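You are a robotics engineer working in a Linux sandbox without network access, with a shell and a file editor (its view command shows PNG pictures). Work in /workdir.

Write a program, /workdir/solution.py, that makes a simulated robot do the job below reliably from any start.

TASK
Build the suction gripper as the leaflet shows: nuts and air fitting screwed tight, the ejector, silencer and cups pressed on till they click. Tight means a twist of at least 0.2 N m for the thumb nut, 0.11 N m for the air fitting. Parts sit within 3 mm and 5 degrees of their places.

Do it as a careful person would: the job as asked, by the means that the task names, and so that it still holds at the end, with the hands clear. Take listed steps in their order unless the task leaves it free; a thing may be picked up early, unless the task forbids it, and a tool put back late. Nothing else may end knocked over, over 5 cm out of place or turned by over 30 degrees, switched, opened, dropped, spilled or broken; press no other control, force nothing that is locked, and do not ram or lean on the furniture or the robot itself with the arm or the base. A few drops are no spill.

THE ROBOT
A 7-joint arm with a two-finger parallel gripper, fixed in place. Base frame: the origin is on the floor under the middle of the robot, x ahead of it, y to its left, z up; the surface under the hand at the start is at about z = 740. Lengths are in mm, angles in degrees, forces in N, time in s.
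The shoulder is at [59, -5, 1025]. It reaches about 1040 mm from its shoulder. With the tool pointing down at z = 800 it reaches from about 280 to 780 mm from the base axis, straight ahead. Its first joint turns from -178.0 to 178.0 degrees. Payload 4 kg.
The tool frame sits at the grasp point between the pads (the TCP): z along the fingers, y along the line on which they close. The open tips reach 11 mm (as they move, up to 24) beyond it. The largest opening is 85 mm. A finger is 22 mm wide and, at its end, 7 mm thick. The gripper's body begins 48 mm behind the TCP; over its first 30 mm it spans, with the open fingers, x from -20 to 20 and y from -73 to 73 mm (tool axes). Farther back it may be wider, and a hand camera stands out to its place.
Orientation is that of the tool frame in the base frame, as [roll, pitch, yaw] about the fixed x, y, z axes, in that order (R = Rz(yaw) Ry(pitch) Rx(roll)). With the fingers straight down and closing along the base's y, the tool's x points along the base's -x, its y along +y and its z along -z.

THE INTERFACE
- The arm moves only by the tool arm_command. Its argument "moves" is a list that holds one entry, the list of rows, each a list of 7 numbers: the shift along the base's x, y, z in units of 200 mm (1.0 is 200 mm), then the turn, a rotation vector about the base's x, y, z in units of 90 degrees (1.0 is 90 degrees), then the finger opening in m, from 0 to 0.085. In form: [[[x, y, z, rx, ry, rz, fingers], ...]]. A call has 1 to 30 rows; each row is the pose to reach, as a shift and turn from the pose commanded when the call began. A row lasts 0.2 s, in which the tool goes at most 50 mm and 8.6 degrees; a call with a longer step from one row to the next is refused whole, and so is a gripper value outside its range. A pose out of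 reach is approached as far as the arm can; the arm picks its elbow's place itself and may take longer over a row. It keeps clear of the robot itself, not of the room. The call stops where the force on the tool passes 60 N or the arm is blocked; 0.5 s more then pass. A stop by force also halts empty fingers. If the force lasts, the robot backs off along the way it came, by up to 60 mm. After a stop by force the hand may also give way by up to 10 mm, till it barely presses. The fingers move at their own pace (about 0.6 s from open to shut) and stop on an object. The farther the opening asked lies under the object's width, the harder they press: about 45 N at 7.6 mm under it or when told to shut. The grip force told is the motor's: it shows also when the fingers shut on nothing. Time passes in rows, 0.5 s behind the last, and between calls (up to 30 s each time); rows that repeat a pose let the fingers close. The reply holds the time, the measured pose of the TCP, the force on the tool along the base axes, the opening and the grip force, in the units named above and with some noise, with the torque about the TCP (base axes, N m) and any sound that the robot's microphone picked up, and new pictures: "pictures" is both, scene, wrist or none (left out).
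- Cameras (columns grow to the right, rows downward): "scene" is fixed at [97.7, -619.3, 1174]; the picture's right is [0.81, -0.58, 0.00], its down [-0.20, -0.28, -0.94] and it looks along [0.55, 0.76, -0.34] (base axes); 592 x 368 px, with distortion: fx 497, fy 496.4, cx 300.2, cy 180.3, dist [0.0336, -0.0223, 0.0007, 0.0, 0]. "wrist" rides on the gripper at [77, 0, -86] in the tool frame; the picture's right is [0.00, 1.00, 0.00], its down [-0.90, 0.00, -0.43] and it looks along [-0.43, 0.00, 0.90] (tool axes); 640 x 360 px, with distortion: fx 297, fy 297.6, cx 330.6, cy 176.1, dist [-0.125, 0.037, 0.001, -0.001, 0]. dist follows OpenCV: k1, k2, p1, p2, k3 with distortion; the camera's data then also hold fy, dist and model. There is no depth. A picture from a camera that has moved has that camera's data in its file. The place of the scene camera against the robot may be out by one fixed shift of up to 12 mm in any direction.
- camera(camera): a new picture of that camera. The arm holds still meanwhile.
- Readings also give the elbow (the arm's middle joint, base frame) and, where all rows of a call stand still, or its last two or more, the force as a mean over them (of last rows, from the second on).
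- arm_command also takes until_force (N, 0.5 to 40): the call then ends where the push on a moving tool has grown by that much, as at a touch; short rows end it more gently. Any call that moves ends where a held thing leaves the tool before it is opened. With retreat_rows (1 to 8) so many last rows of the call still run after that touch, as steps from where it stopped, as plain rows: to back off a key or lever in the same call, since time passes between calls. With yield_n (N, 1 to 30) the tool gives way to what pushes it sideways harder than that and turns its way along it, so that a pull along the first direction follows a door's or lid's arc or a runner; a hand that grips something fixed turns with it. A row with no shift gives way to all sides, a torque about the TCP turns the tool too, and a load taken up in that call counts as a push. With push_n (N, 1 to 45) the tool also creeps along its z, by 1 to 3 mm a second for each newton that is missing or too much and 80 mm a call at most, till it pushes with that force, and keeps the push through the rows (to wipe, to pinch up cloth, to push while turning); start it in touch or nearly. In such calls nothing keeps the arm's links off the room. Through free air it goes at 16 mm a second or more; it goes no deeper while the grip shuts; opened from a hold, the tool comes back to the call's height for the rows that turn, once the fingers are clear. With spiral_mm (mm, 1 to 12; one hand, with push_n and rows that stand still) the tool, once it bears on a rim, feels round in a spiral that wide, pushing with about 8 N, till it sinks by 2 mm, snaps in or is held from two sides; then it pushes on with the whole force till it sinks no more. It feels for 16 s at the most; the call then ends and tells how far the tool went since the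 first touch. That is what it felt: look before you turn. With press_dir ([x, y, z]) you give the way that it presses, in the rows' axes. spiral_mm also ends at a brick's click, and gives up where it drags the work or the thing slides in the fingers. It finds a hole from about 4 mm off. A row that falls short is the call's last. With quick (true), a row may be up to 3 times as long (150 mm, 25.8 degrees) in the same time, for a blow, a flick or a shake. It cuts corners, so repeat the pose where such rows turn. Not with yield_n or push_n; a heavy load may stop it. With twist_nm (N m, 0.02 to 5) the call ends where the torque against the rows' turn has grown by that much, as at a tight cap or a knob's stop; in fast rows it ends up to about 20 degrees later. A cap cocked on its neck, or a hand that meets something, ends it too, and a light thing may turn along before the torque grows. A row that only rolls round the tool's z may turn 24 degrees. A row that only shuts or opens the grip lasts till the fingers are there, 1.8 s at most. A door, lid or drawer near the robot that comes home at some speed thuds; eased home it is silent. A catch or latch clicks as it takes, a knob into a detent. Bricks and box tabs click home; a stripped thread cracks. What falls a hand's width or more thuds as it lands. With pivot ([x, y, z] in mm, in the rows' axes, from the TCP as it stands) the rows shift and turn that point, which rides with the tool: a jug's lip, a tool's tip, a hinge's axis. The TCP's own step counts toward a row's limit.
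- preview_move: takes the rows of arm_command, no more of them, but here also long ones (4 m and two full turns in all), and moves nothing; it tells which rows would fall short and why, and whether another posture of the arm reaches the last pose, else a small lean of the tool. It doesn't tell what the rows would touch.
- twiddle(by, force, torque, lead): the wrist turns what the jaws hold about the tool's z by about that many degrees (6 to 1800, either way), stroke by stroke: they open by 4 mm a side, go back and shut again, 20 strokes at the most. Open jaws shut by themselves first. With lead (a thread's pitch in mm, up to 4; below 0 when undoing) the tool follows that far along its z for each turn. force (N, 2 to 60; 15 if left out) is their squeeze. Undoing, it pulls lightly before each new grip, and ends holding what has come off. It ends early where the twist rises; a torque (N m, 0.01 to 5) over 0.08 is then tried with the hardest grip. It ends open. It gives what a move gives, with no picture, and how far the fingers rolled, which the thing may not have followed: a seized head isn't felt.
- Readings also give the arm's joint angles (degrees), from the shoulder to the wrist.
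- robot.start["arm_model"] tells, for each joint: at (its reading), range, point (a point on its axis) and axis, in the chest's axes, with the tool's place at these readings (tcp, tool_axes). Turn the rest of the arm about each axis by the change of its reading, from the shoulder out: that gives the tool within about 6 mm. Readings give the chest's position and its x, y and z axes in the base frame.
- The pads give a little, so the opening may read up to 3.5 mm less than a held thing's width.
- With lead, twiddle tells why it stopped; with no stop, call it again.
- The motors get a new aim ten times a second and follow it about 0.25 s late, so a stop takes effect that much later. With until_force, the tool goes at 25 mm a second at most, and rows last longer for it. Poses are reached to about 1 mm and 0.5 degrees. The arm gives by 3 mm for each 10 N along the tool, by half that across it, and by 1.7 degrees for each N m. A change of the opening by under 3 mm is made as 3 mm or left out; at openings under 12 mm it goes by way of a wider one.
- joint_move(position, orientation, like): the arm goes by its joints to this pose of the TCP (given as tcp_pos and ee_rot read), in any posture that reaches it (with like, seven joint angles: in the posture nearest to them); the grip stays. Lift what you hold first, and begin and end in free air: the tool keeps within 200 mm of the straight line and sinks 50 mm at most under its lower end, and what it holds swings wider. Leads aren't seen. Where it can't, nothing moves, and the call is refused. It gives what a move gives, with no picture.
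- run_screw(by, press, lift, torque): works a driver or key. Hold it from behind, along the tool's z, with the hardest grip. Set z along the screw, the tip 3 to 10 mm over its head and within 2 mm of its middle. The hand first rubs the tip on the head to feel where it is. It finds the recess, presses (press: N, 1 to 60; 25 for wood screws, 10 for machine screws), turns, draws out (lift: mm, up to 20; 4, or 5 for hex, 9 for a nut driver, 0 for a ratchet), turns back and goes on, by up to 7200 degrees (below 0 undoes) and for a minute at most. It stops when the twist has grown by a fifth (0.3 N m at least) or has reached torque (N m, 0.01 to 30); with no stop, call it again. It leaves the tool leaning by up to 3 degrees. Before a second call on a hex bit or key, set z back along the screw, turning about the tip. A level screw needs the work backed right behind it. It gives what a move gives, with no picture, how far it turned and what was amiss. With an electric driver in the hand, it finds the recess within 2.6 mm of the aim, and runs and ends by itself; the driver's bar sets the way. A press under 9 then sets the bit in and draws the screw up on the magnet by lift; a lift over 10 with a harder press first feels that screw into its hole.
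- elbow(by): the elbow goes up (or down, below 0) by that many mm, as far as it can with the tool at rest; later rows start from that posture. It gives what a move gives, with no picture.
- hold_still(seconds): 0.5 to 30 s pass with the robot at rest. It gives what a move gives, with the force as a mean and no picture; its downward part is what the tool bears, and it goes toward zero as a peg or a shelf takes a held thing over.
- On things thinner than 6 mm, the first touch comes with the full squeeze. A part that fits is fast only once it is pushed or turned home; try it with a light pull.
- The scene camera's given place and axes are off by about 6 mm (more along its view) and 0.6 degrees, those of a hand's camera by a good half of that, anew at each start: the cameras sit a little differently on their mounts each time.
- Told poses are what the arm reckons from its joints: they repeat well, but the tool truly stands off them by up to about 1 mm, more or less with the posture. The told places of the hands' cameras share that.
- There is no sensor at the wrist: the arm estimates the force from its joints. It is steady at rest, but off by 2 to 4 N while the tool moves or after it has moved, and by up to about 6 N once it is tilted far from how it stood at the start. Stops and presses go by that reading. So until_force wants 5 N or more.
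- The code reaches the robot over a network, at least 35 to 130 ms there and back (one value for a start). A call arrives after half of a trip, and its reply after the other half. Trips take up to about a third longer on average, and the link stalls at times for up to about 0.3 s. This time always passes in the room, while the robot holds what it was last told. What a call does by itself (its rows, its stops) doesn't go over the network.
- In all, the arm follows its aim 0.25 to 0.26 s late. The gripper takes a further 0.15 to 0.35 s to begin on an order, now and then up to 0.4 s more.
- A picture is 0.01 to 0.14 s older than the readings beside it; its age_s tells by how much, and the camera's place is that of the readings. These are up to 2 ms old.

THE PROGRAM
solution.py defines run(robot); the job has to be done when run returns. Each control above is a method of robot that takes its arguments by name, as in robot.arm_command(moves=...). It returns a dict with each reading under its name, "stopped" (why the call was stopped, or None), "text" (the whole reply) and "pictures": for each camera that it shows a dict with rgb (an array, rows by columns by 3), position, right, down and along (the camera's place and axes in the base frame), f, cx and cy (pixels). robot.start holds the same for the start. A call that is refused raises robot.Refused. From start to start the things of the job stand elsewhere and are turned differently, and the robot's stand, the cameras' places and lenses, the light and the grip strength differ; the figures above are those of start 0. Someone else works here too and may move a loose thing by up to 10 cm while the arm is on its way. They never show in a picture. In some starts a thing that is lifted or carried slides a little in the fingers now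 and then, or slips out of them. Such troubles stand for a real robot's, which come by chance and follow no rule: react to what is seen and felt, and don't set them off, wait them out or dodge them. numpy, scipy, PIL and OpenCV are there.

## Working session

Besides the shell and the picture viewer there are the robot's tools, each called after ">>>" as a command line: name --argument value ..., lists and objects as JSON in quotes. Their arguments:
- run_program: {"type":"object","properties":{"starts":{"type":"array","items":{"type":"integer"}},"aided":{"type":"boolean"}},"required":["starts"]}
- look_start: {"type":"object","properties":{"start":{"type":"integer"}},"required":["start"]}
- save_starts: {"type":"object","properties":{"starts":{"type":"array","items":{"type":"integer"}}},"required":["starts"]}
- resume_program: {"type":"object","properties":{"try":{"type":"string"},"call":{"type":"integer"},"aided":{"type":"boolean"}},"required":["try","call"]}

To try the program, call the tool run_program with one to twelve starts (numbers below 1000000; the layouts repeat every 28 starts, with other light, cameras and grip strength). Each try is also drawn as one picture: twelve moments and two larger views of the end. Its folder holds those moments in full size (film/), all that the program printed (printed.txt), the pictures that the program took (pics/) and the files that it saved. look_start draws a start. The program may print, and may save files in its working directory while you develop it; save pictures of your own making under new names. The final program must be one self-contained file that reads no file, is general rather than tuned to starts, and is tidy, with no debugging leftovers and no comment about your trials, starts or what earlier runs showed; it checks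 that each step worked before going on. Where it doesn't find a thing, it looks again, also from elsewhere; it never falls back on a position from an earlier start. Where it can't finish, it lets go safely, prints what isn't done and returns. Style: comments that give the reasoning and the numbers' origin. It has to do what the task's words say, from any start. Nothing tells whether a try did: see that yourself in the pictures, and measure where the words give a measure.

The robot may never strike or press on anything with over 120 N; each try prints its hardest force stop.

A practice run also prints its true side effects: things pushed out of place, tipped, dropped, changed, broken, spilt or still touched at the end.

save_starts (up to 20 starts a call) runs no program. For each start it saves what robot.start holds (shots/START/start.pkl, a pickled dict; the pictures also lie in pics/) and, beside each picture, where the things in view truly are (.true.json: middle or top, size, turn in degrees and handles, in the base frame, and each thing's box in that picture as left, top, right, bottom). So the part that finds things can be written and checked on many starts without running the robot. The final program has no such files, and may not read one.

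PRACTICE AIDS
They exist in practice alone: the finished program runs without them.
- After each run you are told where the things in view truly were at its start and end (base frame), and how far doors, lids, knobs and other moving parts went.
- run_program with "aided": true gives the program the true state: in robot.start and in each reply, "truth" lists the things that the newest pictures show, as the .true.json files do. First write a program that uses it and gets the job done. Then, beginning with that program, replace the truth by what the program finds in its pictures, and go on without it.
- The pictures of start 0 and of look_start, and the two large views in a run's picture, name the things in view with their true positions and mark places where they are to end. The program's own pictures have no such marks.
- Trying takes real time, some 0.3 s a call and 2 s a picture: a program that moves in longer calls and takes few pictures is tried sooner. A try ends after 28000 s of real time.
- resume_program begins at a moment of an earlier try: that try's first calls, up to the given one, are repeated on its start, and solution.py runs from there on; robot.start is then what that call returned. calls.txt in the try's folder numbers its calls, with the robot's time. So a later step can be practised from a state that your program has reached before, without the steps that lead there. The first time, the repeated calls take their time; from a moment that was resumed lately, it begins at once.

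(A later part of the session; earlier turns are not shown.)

```bash
cd /workdir; cat src/30*.py src/40*.py
```

```text
# ---------------------------------------------------------------- pictures

class Camera:
    """The hand camera: its lens, its mount (a Frame in tool axes, which the calibration corrects)
    and the colour that it gives to the grey board."""

    def __init__(self, picture, tool):
        self.focal = np.array([picture["f"], picture.get("fy", picture["f"])], np.float32)
        self.middle = np.array([picture["cx"], picture["cy"]], np.float32)
        self.dist = [float(k) for k in picture.get("dist", np.zeros(5))]
        axes = Rotation.from_matrix(np.column_stack([picture["right"], picture["down"], picture["along"]]))
        self.mount = self.told_mount = tool.to_local_frame(Frame(picture["position"], axes.as_matrix()))
        self.neutral = np.ones(3, np.float32)

    def pixels(self, local):
        depth = np.maximum(local[..., 2], 1.0)
        x, y = local[..., 0] / depth, local[..., 1] / depth
        k1, k2, p1, p2, k3 = self.dist
        r2 = np.minimum(x * x + y * y, 3.0)     # the polynomial is only good inside the picture
        gain = 1 + r2 * (k1 + r2 * (k2 + r2 * k3))
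        return np.stack([x * gain + 2 * p1 * x * y + p2 * (r2 + 2 * x * x),
                         y * gain + 2 * p2 * x * y + p1 * (r2 + 2 * y * y)], -1) * self.focal + self.middle

    def rays(self, pixels):
        matrix = np.array([[self.focal[0], 0, self.middle[0]], [0, self.focal[1], self.middle[1]], [0, 0, 1]])
        flat = cv2.undistortPoints(np.asarray(pixels, float).reshape(-1, 1, 2), matrix, np.array(self.dist))[:, 0]
        return unit(np.column_stack([flat, np.ones(len(flat))]))


class View:
    """A picture of the hand camera. Its pose is the tool's pose times the mount: the told place
    of the camera is up to 10 mm out."""

    def __init__(self, camera, rgb, tool, opening):
        self.camera, self.rgb, self.tool, self.opening = camera, np.ascontiguousarray(rgb), tool, opening
        self.grey = self.rgb.astype(np.float32).mean(-1)
        self.refresh()

    def refresh(self):
        """Takes up a new calibration."""
        self.eye = self.tool.to_base_frame(self.camera.mount)
        self.known_maps = {}
        self.free = np.ones(self.grey.shape, np.uint8)
        fingers = [self.tool.to_base(box_corners(box)) for box in hand_boxes(self.opening)[:12]]
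        self.free = cv2.erode(self.without(fingers), np.ones((7, 7), np.uint8))

    def project(self, points):
        return self.camera.pixels(self.eye.to_local(points))

    def without(self, covers):
        """The mask of the pixels that neither the fingers nor these convex bodies cover."""
        mask = self.free.copy()
        for corners in covers:
            cv2.fillConvexPoly(mask, cv2.convexHull(np.round(self.project(corners)).astype(np.int32)), 0)
        return mask

    def sees(self, points):
        """Whether points lie in the picture and off the fingers."""
        return sample(self.free, self.project(points), cv2.INTER_NEAREST) > 0

    def at(self, image, points):
        """An image's values where points show; NaN for those out of sight."""
        return np.where(self.sees(points), sample(image, self.project(points)), np.nan)

    def colour(self, name):
        """How surely each pixel has a colour, from 0 to 1. With the grey board as neutral, warmth
        is log(red / blue) and green is the log of green over the other two. The cups have a warmth
        of -1.2; the bench a green of 0.17, the ejector 0.55. The warm things differ in green over
        warmth: brass 0.3, bronze 0.16, orange cloth 0, the fitting's red ring -0.28."""
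        smooth = cv2.GaussianBlur(self.rgb.astype(np.float32), (0, 0), 0.6)
        r, g, b = cv2.split(np.log((smooth + 8) / self.camera.neutral))
        warmth, green = r - b, g - (r + b) / 2
        if name == "blue":
            return ramp(-warmth, 0.15, 0.95)
        if name == "green":
            return ramp(green, 0.2, 0.45) * ramp(warmth, 0.3, 0.1)
        if name == "bench":
            return ramp(green, 0.04, 0.13) * ramp(green, 0.42, 0.32) * ramp(np.abs(warmth), 0.45, 0.3)
        if name == "white":
            around = cv2.medianBlur(cv2.resize(self.grey, None, fx=0.25, fy=0.25).astype(np.uint8), 31)
            bright = (self.grey + 8) / (cv2.resize(around, self.grey.shape[::-1]).astype(np.float32) + 8)
            return ramp(bright, 1.0, 1.45) * ramp(np.hypot(warmth - 0.1, 3 * green), 0.5, 0.25)
        warm = ramp(warmth, 0.2, 0.95)
        weight = warm * warm * warm
        hue = cv2.blur(green * weight, (5, 5)) / (cv2.blur(warmth * weight, (5, 5)) + 1e-3)
        return warm * {"gold": ramp(hue, 0.19, 0.25),
                       "bronze": ramp(hue, 0.05, 0.11) * ramp(hue, 0.28, 0.22),
                       "red": ramp(hue, -0.08, -0.17)}[name]

    def maps(self, name):
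        """What the contours of a part are matched with: its colour, the brightness in steps of
        30 %, the bench's colour, and the mask of the pixels in sight."""
        if name not in self.known_maps:
            shade = np.log(cv2.GaussianBlur(self.grey, (0, 0), 0.6) + 15) / 0.3
            self.known_maps = {name: cv2.merge([self.colour(name), shade, self.colour("bench"),
                                                self.free.astype(np.float32)])}
        return self.known_maps[name]


def ramp(values, zero, one):
    return np.clip((values - zero) / (one - zero), 0, 1)


def sample(image, pixels, mode=cv2.INTER_LINEAR):
    """An image's values at pixels of any shape; 0 outside."""
    flat = np.asarray(pixels, np.float32).reshape(-1, 2)
    padded = np.concatenate([flat, np.zeros((-len(flat) % 1024 + 1024, 2), np.float32)])
    values = cv2.remap(image, padded.reshape(-1, 1024, 2), None, mode)
    return values.reshape(len(padded), -1)[:len(flat)].reshape(pixels.shape[:-1] + image.shape[2:])


def mean_of_seen(values):
    """The mean along the first axis without the NaNs; 0 where there is nothing else."""
    return np.nansum(values, 0) / np.maximum(np.sum(~np.isnan(values), 0), 1)


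def level_grid(centre, half, cell, height):
    """Points of a level grid; the first index runs along x, the second along y."""
    x, y = (np.arange(-(h // cell), h // cell + 1) * cell + c for c, h in zip(centre, half))
    return np.stack([*np.meshgrid(x, y, indexing="ij"), np.full((len(x), len(y)), float(height))], -1)


def disc(radius):
    return (norm(level_grid((0, 0), (radius, radius), 1, 0)) <= radius + 0.3).astype(np.uint8)


# ---------------------------------------------------------------- the board, the manifold, the plate

# Sizes here and below were measured in close-up pictures. Places on the manifold count from the
# middle of its top face, with x along its long side and y towards the ports.
BORES = [(-32, 4.5), (32, 4.5), (-32, -47.5), (32, -47.5)]
STUDS = [(-78, -21.5), (78, -21.5)]
VAC_PORT, AIR_PORT = (-40, 41.5), (40, 41.5)
PLATE_PLACE = (0, -21.5)


def brightness(view):
    return view.grey


def off_bench(view):
    return 100 - 60 * view.colour("bench")


class Slab:
    """A block that is known by its top face: an outline and discs (x, y, z, radius, shade).
    `contrast` says how much brighter the face is than what lies round it, a disc's shade how much
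    brighter the disc is than the face. `blocks` are the boxes that stand on the face."""

    def __init__(self, half, thickness, contrast, discs=(), blocks=(), image=brightness):
        self.half, self.contrast, self.discs, self.image = np.array(half), contrast, discs, image
        self.boxes = np.array([(-half[0], half[0], -half[1], half[1], -thickness, 0), *blocks], float)
        self.frame = None
        points, outward, sign = [], [], []
        for k in (0, 1):
            for side in (-1, 1):
                for along in np.arange(3 - half[1 - k], half[1 - k] - 2, 4.0):
                    points.append([*np.roll([side * half[k], along], k), 0])
                    outward.append(side * np.eye(3)[k])
                    sign.append(-1 if contrast > 0 else 0)   # a dark block's sides are darker still
        for x, y, z, radius, shade in discs:
            for way in heading(np.arange(0, 360, 15)):
                points.append([x, y, z] + radius * way)
                outward.append(way)
                sign.append(-np.sign(shade))
        self.points, self.outward, self.sign = np.array(points), np.array(outward), np.array(sign)

    def at(self, place, height=0.0):
        return self.frame.to_base([*place, height])

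    def bodies(self):
        return [self.frame.to_base(box_corners(box)) for box in self.boxes]

    def search(self, views, centre, half, height):
        """Coarse place and yaw: correlates the face's pattern with the views laid on its level."""
        cell = self.half.max() / 48
        grid = level_grid(centre, half, cell, height)
        plans = [np.log(view.at(self.image(view), grid) + 10) for view in views]
        plan = mean_of_seen([plan - mean_of_seen(plan.ravel()) for plan in plans]).astype(np.float32)
        patch, best = level_grid((0, 0), (64 * cell, 64 * cell), cell, 0), -np.inf
        for yaw in range(0, 360, 4):
            local = (patch @ yawed(yaw))[..., :2]
            off = (np.abs(local) - self.half).max(-1) / cell
            pattern = self.contrast * balanced((off < 0) & (off > -5), (off > 0) & (off < 5))
            for x, y, _, radius, shade in self.discs:
                off = norm(local - [x, y]) - radius
                pattern += 2 * shade / len(self.discs) * balanced(off < 0, (off > 0) & (off < 6))
            score = cv2.filter2D(plan, -1, pattern.astype(np.float32), borderType=cv2.BORDER_CONSTANT)
            if score.max() > best:
                best = score.max()
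                self.frame = Frame(grid.reshape(-1, 3)[score.argmax()], yawed(yaw))

    def locate(self, views, centre, half, heights, doubt):
        """Searches at several heights and fits both ways round. Returns the best fit's share."""
        fits = []
        for height in heights:
            self.search(views, centre, half, height)
            for self.frame in self.frame.both_ways():
                fits.append((self.fit(views, doubt, (14, 10, 7, 5, 3, 2, 1.2)), self.frame))
        share, self.frame = max(fits, key=lambda fit: fit[0])
        return share

    def edges(self, view, image, visible, reach):
        """The contour points for which the view has an edge within `reach` mm: the points, the
        edges' pixels and normals, and how many points were in sight."""
        points, outward = self.frame.to_base(self.points), self.outward @ self.frame.axes.T
        pixels = view.project(points)
        tangents = unit(view.project(points + np.cross(self.frame.axes[:, 2], outward)) - pixels)
        normals = tangents[:, ::-1] * [1, -1]
        normals *= np.sign(np.sum(normals * (view.project(points + outward) - pixels), -1))[:, None]
        span = max(2.5, reach * view.camera.focal[0] / norm(self.frame.origin - view.eye.origin))
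        steps = np.arange(-span - 1, span + 1.01, 0.5)
        probes = pixels[:, None] + normals[:, None] * steps[:, None]
        shade = np.mean([sample(image, probes + k * tangents[:, None]) for k in (-1.2, 0, 1.2)], 0)
        slope = shade[:, 2:] - shade[:, :-2]
        slope = np.where(self.sign[:, None] == 0, np.abs(slope), slope * self.sign[:, None])
        rows, peak = np.arange(len(points)), np.argmax(slope * (1 - 0.5 * (steps[1:-1] / span) ** 2), 1)
        inner = np.clip(peak, 1, slope.shape[1] - 2)
        before, top, after = (slope[rows, inner + k] for k in (-1, 0, 1))
        between = np.clip(0.25 * (after - before) / np.maximum(2 * top - before - after, 1e-6), -0.5, 0.5)
        pixels = pixels + normals * (steps[inner + 1] + between)[:, None]
        seen = (sample(visible, probes, cv2.INTER_NEAREST) > 0).all(1)
        found = seen & (peak == inner) & (top > 1.5 + 0.03 * shade[rows, inner + 1])
        return self.points[found], pixels[found], normals[found], seen.sum()

    def fit(self, views, doubt, reaches=(5, 2.5, 1.2), covers=(), mount_doubt=()):
        """Lays the contour onto the views' edges. `doubt` says how far the frame may be off (three
        shifts in mm, three turns in degrees); with `mount_doubt` the camera's mount is corrected
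        as well. Returns the share of the visible contour that lies on an edge."""
        camera = views[0].camera
        first_frame, first_mount = self.frame, camera.mount
        images = [(view, self.image(view), view.without(covers)) for view in views]
        doubt = np.array([*doubt, *mount_doubt], float)
        step = np.zeros(len(doubt))

        def misses(step):
            frame = first_frame.nudged(step[:6])
            mount = first_mount.nudged(step[6:]) if mount_doubt else first_mount
            return np.concatenate([
                np.sum((camera.pixels(mount.to_local(view.tool.to_local(frame.to_base(points)))) - pixels) * normals, -1)
                for view, (points, pixels, normals, _) in zip(views, edges)])

        for reach in reaches:
            edges = [self.edges(*image, reach) for image in images]
            step = robust_solve(misses, step, doubt, tolerance=0.4 * reach)
            self.frame = first_frame.nudged(step[:6])
            if mount_doubt:
                camera.mount = first_mount.nudged(step[6:])
                for view in views:
                    view.refresh()
        return np.sum(np.abs(misses(step)) < 1) / (20 + sum(edge[3] for edge in edges))


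def balanced(plus, minus):
    """A pattern that measures the mean over one area less that over another."""
    return plus / plus.sum() - minus / minus.sum()


def robust_solve(misses, step, doubt, tolerance):
    """Gauss-Newton steps that give little weight to misses beyond the tolerance."""
    for _ in range(4):
        miss = misses(step)
        slopes = np.column_stack([(misses(step + e) - miss) / 0.01 for e in 0.01 * np.eye(len(step))])
        weighted = slopes.T / (1 + (miss / tolerance) ** 2) / 4    # neighbours' errors go together
        step = step - np.linalg.solve(weighted @ slopes + np.diag(doubt ** -2), weighted @ miss + step / doubt ** 2)
    return step


def new_board():
    """The kit board with its two racks and the plate's rails; its x points away from the robot."""
    return Slab((165, 310), 10, 1.0, image=off_bench, blocks=[
        (-136, 136, 132, 164, 0, 8), (22, 136, -228, -194, 0, 8), (-151, -81, 51, 60, 0, 8), (-151, -81, -60, -51, 0, 8)])


def new_manifold():
    holes = [(*place, 0, 9, -1) for place in BORES] + [(*VAC_PORT, 0, 10, -1), (*AIR_PORT, 0, 7.7, -1)]
    return Slab((95, 63.1), 38, -0.5, holes + [(*place, 3.5, 10.8, 2) for place in STUDS],
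                [(x - 4, x + 4, y - 4, y + 4, 0, 19) for x, y in STUDS])


def new_plate():
    holes = [(x, y - PLATE_PLACE[1], -0.8, 7.2, -1) for x, y in BORES] + [(x, 0, -0.8, 4.7, -1) for x, _ in STUDS]
    return Slab((92, 38), 6, 1.0, holes, [(-15, 15, -6, 6, 0, 18)])
```

```bash
cd /workdir; cat src/50*.py src/60*.py
```

```text
# ---------------------------------------------------------------- the small parts

# How a contour shows in a picture.
BY_COLOUR, BY_CONTRAST, DARK_INSIDE = 0, 1, 2


class Kind:
    """A turned part. `profile` lists (height, radius) from the end that goes down; `coloured` is
    the range of heights that has the colour, the rest being steel; `holes` are (height, radius)."""

    def __init__(self, name, colour, spot, profile, grips, coloured=(-1, 99), holes=(), either_end=False,
                 may_drop=0.0, give=0.5, squash=0.0, least_score=0.2):
        self.name, self.colour, self.spot, self.either_end = name, colour, spot, either_end
        self.least_score = least_score
        self.grips, self.may_drop, self.give, self.squash = grips, may_drop, give, squash
        heights, self.radii = np.array(profile, float).T
        self.length, self.radius = heights[-1], self.radii.max()
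        self.heights = heights + 1e-3 * np.arange(len(heights))
        self.coloured, self.holes = coloured, holes
        self.mark = (max(coloured[0], 0) + min(coloured[1], self.length)) / 2
        self.contours = None

    def radius_at(self, height):
        return np.interp(height, self.heights, self.radii, left=0, right=0)

    def first_hit(self, points, eye):
        """For rays from the eye through the points: whether they meet the part, how far beyond
        the points, and whether that spot is coloured."""
        beyond = np.arange(-self.length - self.radius, self.length + self.radius, 0.5)
        path = points[:, None] + unit(points - eye)[:, None] * beyond[:, None]
        inside = np.hypot(path[..., 0], path[..., 1]) < self.radius_at(path[..., 2])
        first, hit = inside.argmax(1), inside.any(1)
        height = path[np.arange(len(points)), first, 2]
        return hit, np.where(hit, beyond[first], np.inf), hit & (height > self.coloured[0]) & (height < self.coloured[1])

    def contour(self, slant):
        """72 points of the contours seen from 190 mm at `slant` degrees off the axis (towards +y):
        place, outward normal, how the contour shows, and the length that each point stands for."""
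        eye = np.array([0, 190 * np.sin(np.radians(slant)), 190 * np.cos(np.radians(slant)) + self.length / 2])
        points, tangents, holes = [], [], []
        for index, (height, radius) in enumerate([*zip(self.heights, self.radii), *self.holes]):
            for way in heading(np.linspace(0, 360, int(4.2 * radius), endpoint=False)):
                points.append(radius * way + height * UP)
                tangents.append(np.cross(way, UP))
                holes.append(index >= len(self.heights))
        for side in (-1, 1):
            for height in np.arange(0.75, self.length, 1.5):
                points.append([side * self.radius_at(height), 0, height])
                tangents.append([side * (self.radius_at(height + 0.2) - self.radius_at(height - 0.2)), 0, 0.4])
                holes.append(False)
        points, holes = np.array(points), np.array(holes)
        normals = np.cross(unit(tangents), unit(points - eye))
        lengths = 1.5 * norm(normals)
        normals = unit(normals)
        normals[holes] *= np.sign(np.sum(normals * points * [1, 1, 0], -1))[holes, None]
        hit_in, depth_in, colour_in = self.first_hit(points - 0.4 * normals, eye)
        hit_out, depth_out, colour_out = self.first_hit(points + 0.4 * normals, eye)
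        normals[~holes & np.where(colour_in != colour_out, colour_out, hit_out & ~hit_in)] *= -1
        outer = (hit_in != hit_out) | (colour_in != colour_out)
        in_front = np.minimum(depth_in, depth_out) > -1.5
        corner = in_front & hit_in & hit_out & (np.abs(points[:, 1]) > 0.01) & (np.minimum(depth_in, depth_out) < 1.5)
        shows = np.where(holes, DARK_INSIDE, np.where(colour_in != colour_out, BY_COLOUR, BY_CONTRAST))
        lengths *= np.where(holes, 2.0 * corner, np.where(outer, 1.0, 0.4 * corner))
        picks = np.searchsorted(np.cumsum(lengths), (np.arange(72) + 0.5) / 72 * lengths.sum())
        return points[picks] - self.length / 2 * UP, normals[picks], shows[picks], lengths.sum() / 72

    def evidence(self, view, centres, axes, width):
        """How well a view bears out each of many poses, probing `width` mm to both sides of the
        contours: the sum over the contour's length, and the length that was in sight."""
        if self.contours is None:
            self.contours = [np.array(c, np.float32) for c in zip(*map(self.contour, range(0, 181, 10)))]
        centres, axes = view.eye.to_local(centres), axes @ view.eye.axes
        across = unit(np.cross(axes, centres) + 1e-6)
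        frames = np.stack([across, np.cross(axes, across), axes], 1).astype(np.float32)
        points, normals, shows, length = (c[np.round(angle(axes, -centres) / 10).astype(int)] for c in self.contours)
        points, normals = points @ frames + centres[:, None].astype(np.float32), width * normals @ frames
        maps = view.maps(self.colour)
        inner, outer = (sample(maps, view.camera.pixels(points + side * normals)) for side in (-1, 1))
        colour, shade, bench = np.moveaxis(inner - outer, -1, 0)[:3]
        contrast = np.hypot(shade, bench)
        value = np.where(shows == BY_COLOUR, colour, np.where(shows == DARK_INSIDE, np.tanh(-shade / 2), np.tanh(contrast) - 0.3 * inner[..., 2]))
        seen = inner[..., 3] * outer[..., 3]
        return length * np.sum(seen * (value - 0.2), 1), length * seen.sum(1)


FILTER = Kind("filter", "bronze", 5.5, [(0, 8), (14, 8)], grips=(6, 8), either_end=True, may_drop=6)
STEM = Kind("stem", "gold", 3, [(0, 8.5), (9, 8.5), (9, 11.8), (12, 11.8), (12, 6.2), (47, 6.2), (49, 4), (58, 4)],
            grips=(24, 32), coloured=(49, 99), least_score=0.08)
NUT = Kind("thumb nut", "gold", 9, [(0, 13.5), (14, 13.5)], grips=(5.5, 7), holes=[(0, 4), (14, 4)],
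           either_end=True, may_drop=6)
FITTING = Kind("air fitting", "red", 4, [(0, 6), (7, 6), (7, 10.7), (28, 10.7), (28, 9), (32, 9)], grips=(20,),
               coloured=(28.2, 99))
EJECTOR = Kind("ejector", "green", 11, [(0, 9), (22, 9), (22, 10.8), (47, 10.8), (47, 6), (55, 6)], grips=(34,))
SILENCER = Kind("silencer", "white", 9, [(0, 11.5), (27, 11.5), (30, 9)], grips=(12, 17), holes=[(0, 6.5)], may_drop=1)
CUP = Kind("cup", "blue", 11, [(0, 8.8), (9, 8.8), (11.5, 13.3), (14.5, 13.3), (16.7, 10), (19, 14.4), (22, 14.4),
                               (24, 10.5), (30, 16)], grips=(12, 17), give=3.0, squash=14.0)
KINDS = [CUP, EJECTOR, NUT, FILTER, FITTING, STEM, SILENCER]


class Part:
    """A part's middle and its axis, which points to the end that is to go up."""

    def __init__(self, kind, centre, axis, score=0.0):
        self.kind, self.centre, self.axis, self.score = kind, np.array(centre, float), unit(axis), score

    @property
    def stands(self):
        return self.axis[2] > 0.99999

    def to_base(self, frame):
        return Part(self.kind, frame.to_base(self.centre), frame.axes @ self.axis, self.score)

    def to_local(self, frame):
        return Part(self.kind, frame.to_local(self.centre), self.axis @ frame.axes, self.score)

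    def at(self, height):
        return self.centre + np.multiply.outer(height - self.kind.length / 2, self.axis)

    def distance(self, points):
        """How far points lie outside the cylinder that wraps the part."""
        along = np.clip((points - self.centre) @ self.axis, -self.kind.length / 2, self.kind.length / 2)
        off = points - self.centre - np.multiply.outer(along, self.axis)
        beyond = off @ self.axis
        across = np.sqrt(np.maximum(np.sum(off ** 2, -1) - beyond ** 2, 0))
        return np.hypot(beyond, np.maximum(across - self.kind.radius_at(np.clip(along + self.kind.length / 2, 0.01, self.kind.length - 0.01)), 0))

    def showing(self, view):
        """How much of the part's colour a view has where its top would be; NaN if out of sight."""
        height = min(self.kind.coloured[1], self.kind.length) - 2
        values = view.at(view.maps(self.kind.colour)[..., 0],
                         self.at(height) + 0.65 * self.kind.radius_at(height) * heading(np.arange(0, 360, 30)))
        return mean_of_seen(values) if np.isfinite(values).sum() > 3 else np.nan

    def surface(self, spacing=2.0):
        heights = np.union1d(np.arange(0, self.kind.length, spacing), self.kind.heights)
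        first, second = basis(self.axis)
        ring = heading(np.arange(0, 360, 5 * spacing)) @ np.array([first, second, self.axis])
        return (self.at(heights)[:, None] + self.kind.radius_at(heights)[:, None, None] * ring).reshape(-1, 3)


class Fitter:
    """Fits one kind of part, which has to rest on the `ground` (a Relief), to some views."""

    # Stages of the search: (probe width, scatter) in mm.
    COARSE = [(4, 3), (3.5, 2.5), (3, 2), (2.5, 1.5), (2, 1.5), (2, 1), (1.5, 1), (1.5, 0.8), (1, 0.7)]
    FINE = [(1.2, 0.8), (1, 0.6), (1, 0.5), (0.8, 0.4), (0.8, 0.4), (0.8, 0.3), (0.8, 0.25), (0.8, 0.2)]

    def __init__(self, kind, views, ground):
        self.kind, self.views, self.ground = kind, views, ground

    def rims(self, centres, axes):
        """Points on the part's rims, among them the lowest of each."""
        level = unit(np.cross(axes, UP + 1e-6))
        ring = heading(np.arange(0, 360, 45)) @ np.stack([level, np.cross(axes, level), axes], 1)
        middles = centres[:, None] + (self.kind.heights - self.kind.length / 2)[:, None] * axes[:, None]
        return (middles[:, :, None] + self.kind.radii[:, None, None] * ring[:, None]).reshape(len(centres), -1, 3)

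    def misfit(self, centres, axes):
        """How far poses sink into the ground or float over it; its steps are known to 2 or 3 mm.
        Both halves of a part need a support, but the second may be a thing that is not mapped."""
        rims = self.rims(centres, axes)
        gaps = np.maximum(rims[..., 2] - self.ground.with_margin(3)[self.ground.cells(rims)], 0)
        ahead = np.sum((rims - centres[:, None]) * (axes * [1, 1, 0] + [1e-6, 0, 0])[:, None], -1) > 0
        first, second = np.sort([np.where(half, gaps, 99).min(1) for half in (ahead, ~ahead)], 0)
        return np.maximum(self.ground.rise(rims, -2), 0) + first + np.minimum(second, 8) / 3

    def scores(self, centres, axes, width):
        total, length = np.sum([self.kind.evidence(view, centres, axes, width) for view in self.views], 0)
        return total - 0.03 * length * np.minimum(self.misfit(centres, axes), 10)

    def climb(self, centres, axes, stages, shifts=np.eye(3), swings=np.eye(3)):
        """Improves several poses side by side. At each stage it scatters trial poses round each one,
        along the given directions of shift and swing, and moves it to the mean of the best."""
        chance = np.random.default_rng(0)
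        lever = np.hypot(self.kind.length / 2.5, self.kind.radius / 2)
        for width, scatter in stages:
            steps = chance.normal(0, scatter, (2, 20, 3))
            steps = np.hstack([steps, -steps])
            trial_centres = centres[:, None] + steps[0] @ shifts
            trial_axes = unit(axes[:, None] + steps[1] @ swings / lever)
            value = self.scores(trial_centres.reshape(-1, 3), trial_axes.reshape(-1, 3), width)
            best = np.argsort(-value.reshape(len(centres), -1))[:, :6, None]
            centres = np.take_along_axis(trial_centres, best, 1).mean(1)
            axes = unit(np.take_along_axis(trial_axes, best, 1).mean(1))
        return centres, axes

    def best(self, centres, axes):
        """The best of some poses as a Part. Its score is the evidence per length of contour."""
        value = self.scores(centres, axes, 1.0)
        centre, axis = centres[value.argmax()], axes[value.argmax()]
        length = sum(self.kind.evidence(view, centre[None], axis[None], 1.0)[1][0] for view in self.views)
        return Part(self.kind, centre, -axis if self.kind.either_end and axis[2] < 0 else axis, value.max() / (length + 20))

    def from_spot(self, spot):
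        """Fits a part, lying any way, whose coloured stretch was seen near `spot`."""
        kind, index = self.kind, np.arange(400)
        rise = 1 - index / 399 * (1 if kind.either_end else 2)
        axes = heading(137.508 * index) * np.sqrt(1 - rise ** 2)[:, None] + rise[:, None] * UP   # an even spiral
        centres = spot - (kind.mark - kind.length / 2) * axes
        sight = sum(unit(view.eye.origin - spot) for view in self.views)
        for _ in range(2):     # a spot is least sure along the line of sight
            centres = centres + self.ground.rise(self.rims(centres, axes), 0)[:, None] * sight / sight[2]
        value = self.scores(centres, axes, 3.0)
        seeds = []
        for _ in range(7):
            seeds.append(value.argmax())
            value[angle(axes, axes[seeds[-1]]) < 25] = -np.inf
        part = self.best(*self.climb(centres[seeds], axes[seeds], self.COARSE))
        # Ends that look alike are told apart only in the fine fit, so it tries both ways round.
        part = self.best(*self.climb(np.array([part.centre] * 2), np.array([part.axis, -part.axis]), self.FINE))
        # A small tilt cannot last: the lowest thing to lean on tips a nut by 15 degrees.
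        standing = self.standing(part.at(kind.mark))
        if (norm(standing.at(kind.mark) - part.at(kind.mark)) < kind.radius + 4
                and standing.score > (0.6 if angle(part.axis, UP) < 10 else 0.85) * part.score):
            return standing
        return part

    def standing(self, place):
        """Fits a part that stands on its lower end near a place."""
        foot = self.ground.with_margin(2)[self.ground.cells(place)]
        centre = np.array([[*place[:2], foot + self.kind.length / 2]])
        return self.best(*self.climb(centre, UP[None], self.COARSE[1::2] + self.FINE + self.FINE[-2:], np.diag([1, 1, 0]), np.zeros((3, 3))))


def colour_spots(kind, views, lowest, highest):
    """Places in space where the views agree on a spot of a kind's colour and size, best first."""
    images, lines = [], []
    for view in views:
        size = kind.spot * view.camera.focal[0] / (view.eye.origin[2] - lowest - 20)
        colour = view.maps(kind.colour)[..., 0] * view.free
        image = blurred(colour, size) - blurred(colour, 2 * size)
        images.append(image)
        rows, columns = np.nonzero((image > 0.07) & (image == cv2.dilate(image, np.ones((9, 9), np.uint8))))
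        if len(rows):
            rays = view.camera.rays(np.column_stack([columns, rows])) @ view.eye.axes.T
            rays = rays[rays[:, 2] < -0.4]
            lengths = (np.arange(lowest, highest, 1.5) - view.eye.origin[2]) / rays[:, 2:]
            lines.append(view.eye.origin + rays[:, None] * lengths[..., None])
    if not lines:
        return []
    lines = np.vstack(lines)
    values = np.array([view.at(np.minimum(image, 0.3), lines) for view, image in zip(views, images)])
    second = np.sort(np.nan_to_num(values), 0)[-2]            # it takes two views to fix a place
    agreement = mean_of_seen(values) + second
    rows, best = np.arange(len(lines)), agreement.argmax(1)
    return [lines[row, best[row]] for row in np.argsort(-agreement[rows, best]) if second[row, best[row]] > 0.06]


def blurred(image, size):
    """Nearly a Gaussian blur, at a cost that does not grow with its size."""
    width = 2 * int(size) + 1
    for _ in range(3):
        image = cv2.blur(image, (width, width))
    return image


# ---------------------------------------------------------------- the leaflet

class Seat:
    """Where a part goes on the manifold. `mouth` and `home` are the heights of the part's lower end
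    over the manifold's top where it meets its seat and where it ends. `entry` is the range of depths
    under the mouth at which it stops in a light touch once it has found the seat; on the rim it stops
    higher. A thread is its pitch and the torque to ask for."""

    def __init__(self, kind, place, mouth, home, entry, thread=None, clicks=False, bottoms=True):
        self.kind, self.place, self.mouth, self.home = kind, place, mouth, home
        self.entry, self.thread, self.clicks, self.bottoms = entry, thread, clicks, bottoms

    def part(self, manifold):
        return Part(self.kind, manifold.at(self.place, self.home + self.kind.length / 2), UP)


# The leaflet's order; the plate goes on before the nuts. The torques are those of the task plus 0.1
# and 0.07 N m, since the arm's reading of them scatters by 0.05 N m.
SEATS = [*(Seat(FILTER, place, 0, -24, (3, 5), bottoms=False) for place in BORES),
         *(Seat(STEM, place, 0, -9.5, (7, 12)) for place in BORES),
         *(Seat(NUT, place, 19, 10, (0.6, 4), thread=(1.25, 0.3)) for place in STUDS),
         Seat(FITTING, AIR_PORT, 0, -5, (0.6, 5), thread=(1.0, 0.18)),
         Seat(EJECTOR, VAC_PORT, 0, -22, (4, 20), clicks=True),
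         Seat(SILENCER, VAC_PORT, 33, 24, (4, 11), clicks=True),
         *(Seat(CUP, place, 48, 39, (4, 12), clicks=True) for place in BORES)]


# ---------------------------------------------------------------- what is on the bench

class Bench:
    """All that the pictures have told about the things on the bench."""

    def __init__(self):
        self.board, self.manifold, self.plate = new_board(), new_manifold(), new_plate()
        self.loose, self.fitted = [], []
        self.mounted, self.clamped = [], False      # the seats that are filled; whether the plate is on
        self.clutter = None

    @property
    def level(self):
        return self.board.frame.origin[2] - 10

    def follow_manifold(self):
        """The manifold is loose, and what is fitted to it goes along."""
        self.fitted = [seat.part(self.manifold) for seat in self.mounted]
        if self.clamped:
            self.plate.frame = Frame(self.manifold.at(PLATE_PLACE, 10), self.manifold.frame.axes)

    def find_manifold(self, views, covers=(), reaches=(5, 2.5, 1.2)):
        """Follows small shifts of the manifold. Returns whether it was seen."""
        manifold, before = self.manifold, self.manifold.frame
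        covers = [*covers, *(part.surface(4) for part in self.fitted), *self.plate.bodies()]
        share = manifold.fit(views, (3, 3, 0.01, 0.01, 0.01, 3), reaches, covers)
        if share < 0.45:
            manifold.frame = before
        self.follow_manifold()
        return share >= 0.45

    def search_manifold(self, views):
        """Finds the manifold after a larger move; under the plate, by that."""
        before = self.manifold.frame
        if not self.clamped:
            share = self.manifold.locate(views, before.origin, (260, 260), before.origin[2:], (9, 9, 0.01, 0.01, 0.01, 5))
            frames = [self.manifold.frame] if share > 0.3 else []
        else:
            self.plate.locate(views, before.origin, (260, 260), before.origin[2:] + 10, (9, 9, 0.01, 0.01, 0.01, 5))
            frames = [Frame(way.to_base(-np.array([*PLATE_PLACE, 10])), way.axes) for way in self.plate.frame.both_ways()]
        for self.manifold.frame in [*frames, before]:
            self.follow_manifold()
            if self.find_manifold(views, reaches=(10, 7, 5, 2.5, 1.2)):
                return True
        return False

    def over_manifold(self, point):
        return (np.abs(self.manifold.frame.to_local(point)[:2]) < self.manifold.half).all()

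    def map_clutter(self, views):
        """Whatever is neither board nor bare bench in every view is some larger thing: the bin,
        the cloth, the leaflet. Its height is a guess that rises inwards like the leaflet's slope."""
        grid = level_grid((0, 0), (420, 540), 3, -10)
        places = self.board.frame.to_base(grid)
        bare = np.any([view.at(cv2.blur(view.colour("bench"), (3, 3)), places) > 0.55 for view in views], 0)
        _, patches, sizes, _ = cv2.connectedComponentsWithStats(cv2.morphologyEx(bare.astype(np.uint8), cv2.MORPH_OPEN, disc(1)))
        bare = (patches > 0) & (sizes[patches, cv2.CC_STAT_AREA] > 300)  # not the green in drawings
        front = grid[:, 0, 0][np.argmax(bare.sum(1) > 100)]              # the bench ends here
        taken = ~bare & (grid[..., 0] > front + 6) & (np.abs(grid[..., :2]) > self.board.half + 6).any(-1)
        taken = cv2.morphologyEx(taken.astype(np.uint8), cv2.MORPH_OPEN, disc(6))   # drops the small parts
        inside = 3 * cv2.distanceTransform(taken, cv2.DIST_L2, 3)
        self.clutter = np.where(taken, np.minimum(70 + 1.2 * inside, 190), 0).astype(np.float32)

    def clutter_at(self, points):
        """How high the larger things may stand over the bench at these places."""
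        cells = self.board.frame.to_local(points)[..., 1::-1] / 3 + np.array(self.clutter.shape[::-1]) // 2
        return sample(self.clutter, cells, cv2.INTER_NEAREST)

    def find_parts(self, views, centre, radius):
        """Replaces what is known about the loose parts within a circle by what the views show."""
        def within(point, extra=0):
            return norm((point - centre)[:2]) < radius + extra

        found = []
        for kind in KINDS:
            tried, fits = [], []
            for spot in colour_spots(kind, views, self.level + 2, self.level + 100):
                if (not within(spot, 30) or any(norm(spot - other) < kind.spot + 4 for other in tried)
                        or self.clutter_at(spot) > 95 or any(part.distance(spot) < 3 for part in self.fitted + found)):
                    continue
                tried.append(spot)
                near = sorted((view for view in views if view.sees(spot)), key=lambda view: norm(view.eye.origin - spot))
                fits.append(Fitter(kind, near[:4], self.ground(spot)).from_spot(spot))
            for part in sorted(fits, key=lambda part: -part.score):
                if part.score > kind.least_score and self.clutter_at(part.centre) < 85 and not any(
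                        other.distance(part.centre) < 3 or part.distance(other.centre) < 3 for other in self.fitted + found):
                    found.append(part)
        found = [part for part in found if within(part.centre)]
        known = [part for part in self.loose if not within(part.centre)
                 and all(norm(part.centre - other.centre) > 12 for other in found)]
        # The kit has no spares, so any more than the open seats take are illusions or have gone.
        ranked = sorted(found + known, key=lambda part: -part.score - 0.15 * (part in found))
        self.loose = [part for kind in KINDS for part in [part for part in ranked if part.kind is kind][:self.lacking(kind)]]

    def lacking(self, kind):
        return sum(seat.kind is kind and seat not in self.mounted for seat in SEATS)

    def ground(self, place):
        """What a loose part may rest on near a place."""
        return Relief(self, place, (80, 80), 1, self.fitted)


class Relief:
    """A height map of a piece of the bench."""

    def __init__(self, bench, centre, half, cell, parts, slabs=None, clutter=False):
        grid = level_grid(centre[:2], half, cell, bench.level)
        self.corner, self.cell, self.grid = grid[0, 0, :2], cell, grid
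        self.heights = (bench.level + (bench.clutter_at(grid) if clutter else 0 * grid[..., 2])).astype(np.float32)
        for slab in (bench.board, bench.manifold, bench.plate) if slabs is None else slabs:
            up = slab.frame.axes[:, 2]
            for box in slab.boxes:
                top = grid + UP * ((box[5] - (grid - slab.frame.origin) @ up) / up[2])[..., None]
                local = slab.frame.to_local(top)[..., :2]
                covered = ((local > box[[0, 2]]) & (local < box[[1, 3]])).all(-1)
                self.heights[covered] = np.maximum(self.heights, top[..., 2])[covered]
        for part in parts:
            points = part.surface(1.0)
            points = points[(np.abs(points[:, :2] - centre[:2]) < half).all(1)]
            layer = np.zeros_like(self.heights)
            np.maximum.at(layer, self.cells(points), points[:, 2])
            if len(points):
                self.heights = np.maximum(self.heights, cv2.morphologyEx(layer, cv2.MORPH_CLOSE, disc(part.kind.radius // cell + 1)))
        self.widened = {}

    def cells(self, points):
        return tuple(np.clip(((points[..., k] - self.corner[k]) / self.cell + 0.5).astype(np.int32), 0, size - 1)
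                     for k, size in enumerate(self.heights.shape))

    def with_margin(self, margin):
        """The map with everything widened by a margin, or narrowed by one below 0."""
        if margin not in self.widened:
            self.widened[margin] = (cv2.dilate if margin > 0 else cv2.erode)(self.heights, disc(abs(margin) / self.cell))
        return self.widened[margin]

    def rise(self, points, margin):
        """How far each set of points has to go up to be above the map."""
        return np.max(self.with_margin(margin)[self.cells(points)] - points[..., 2], -1)
```

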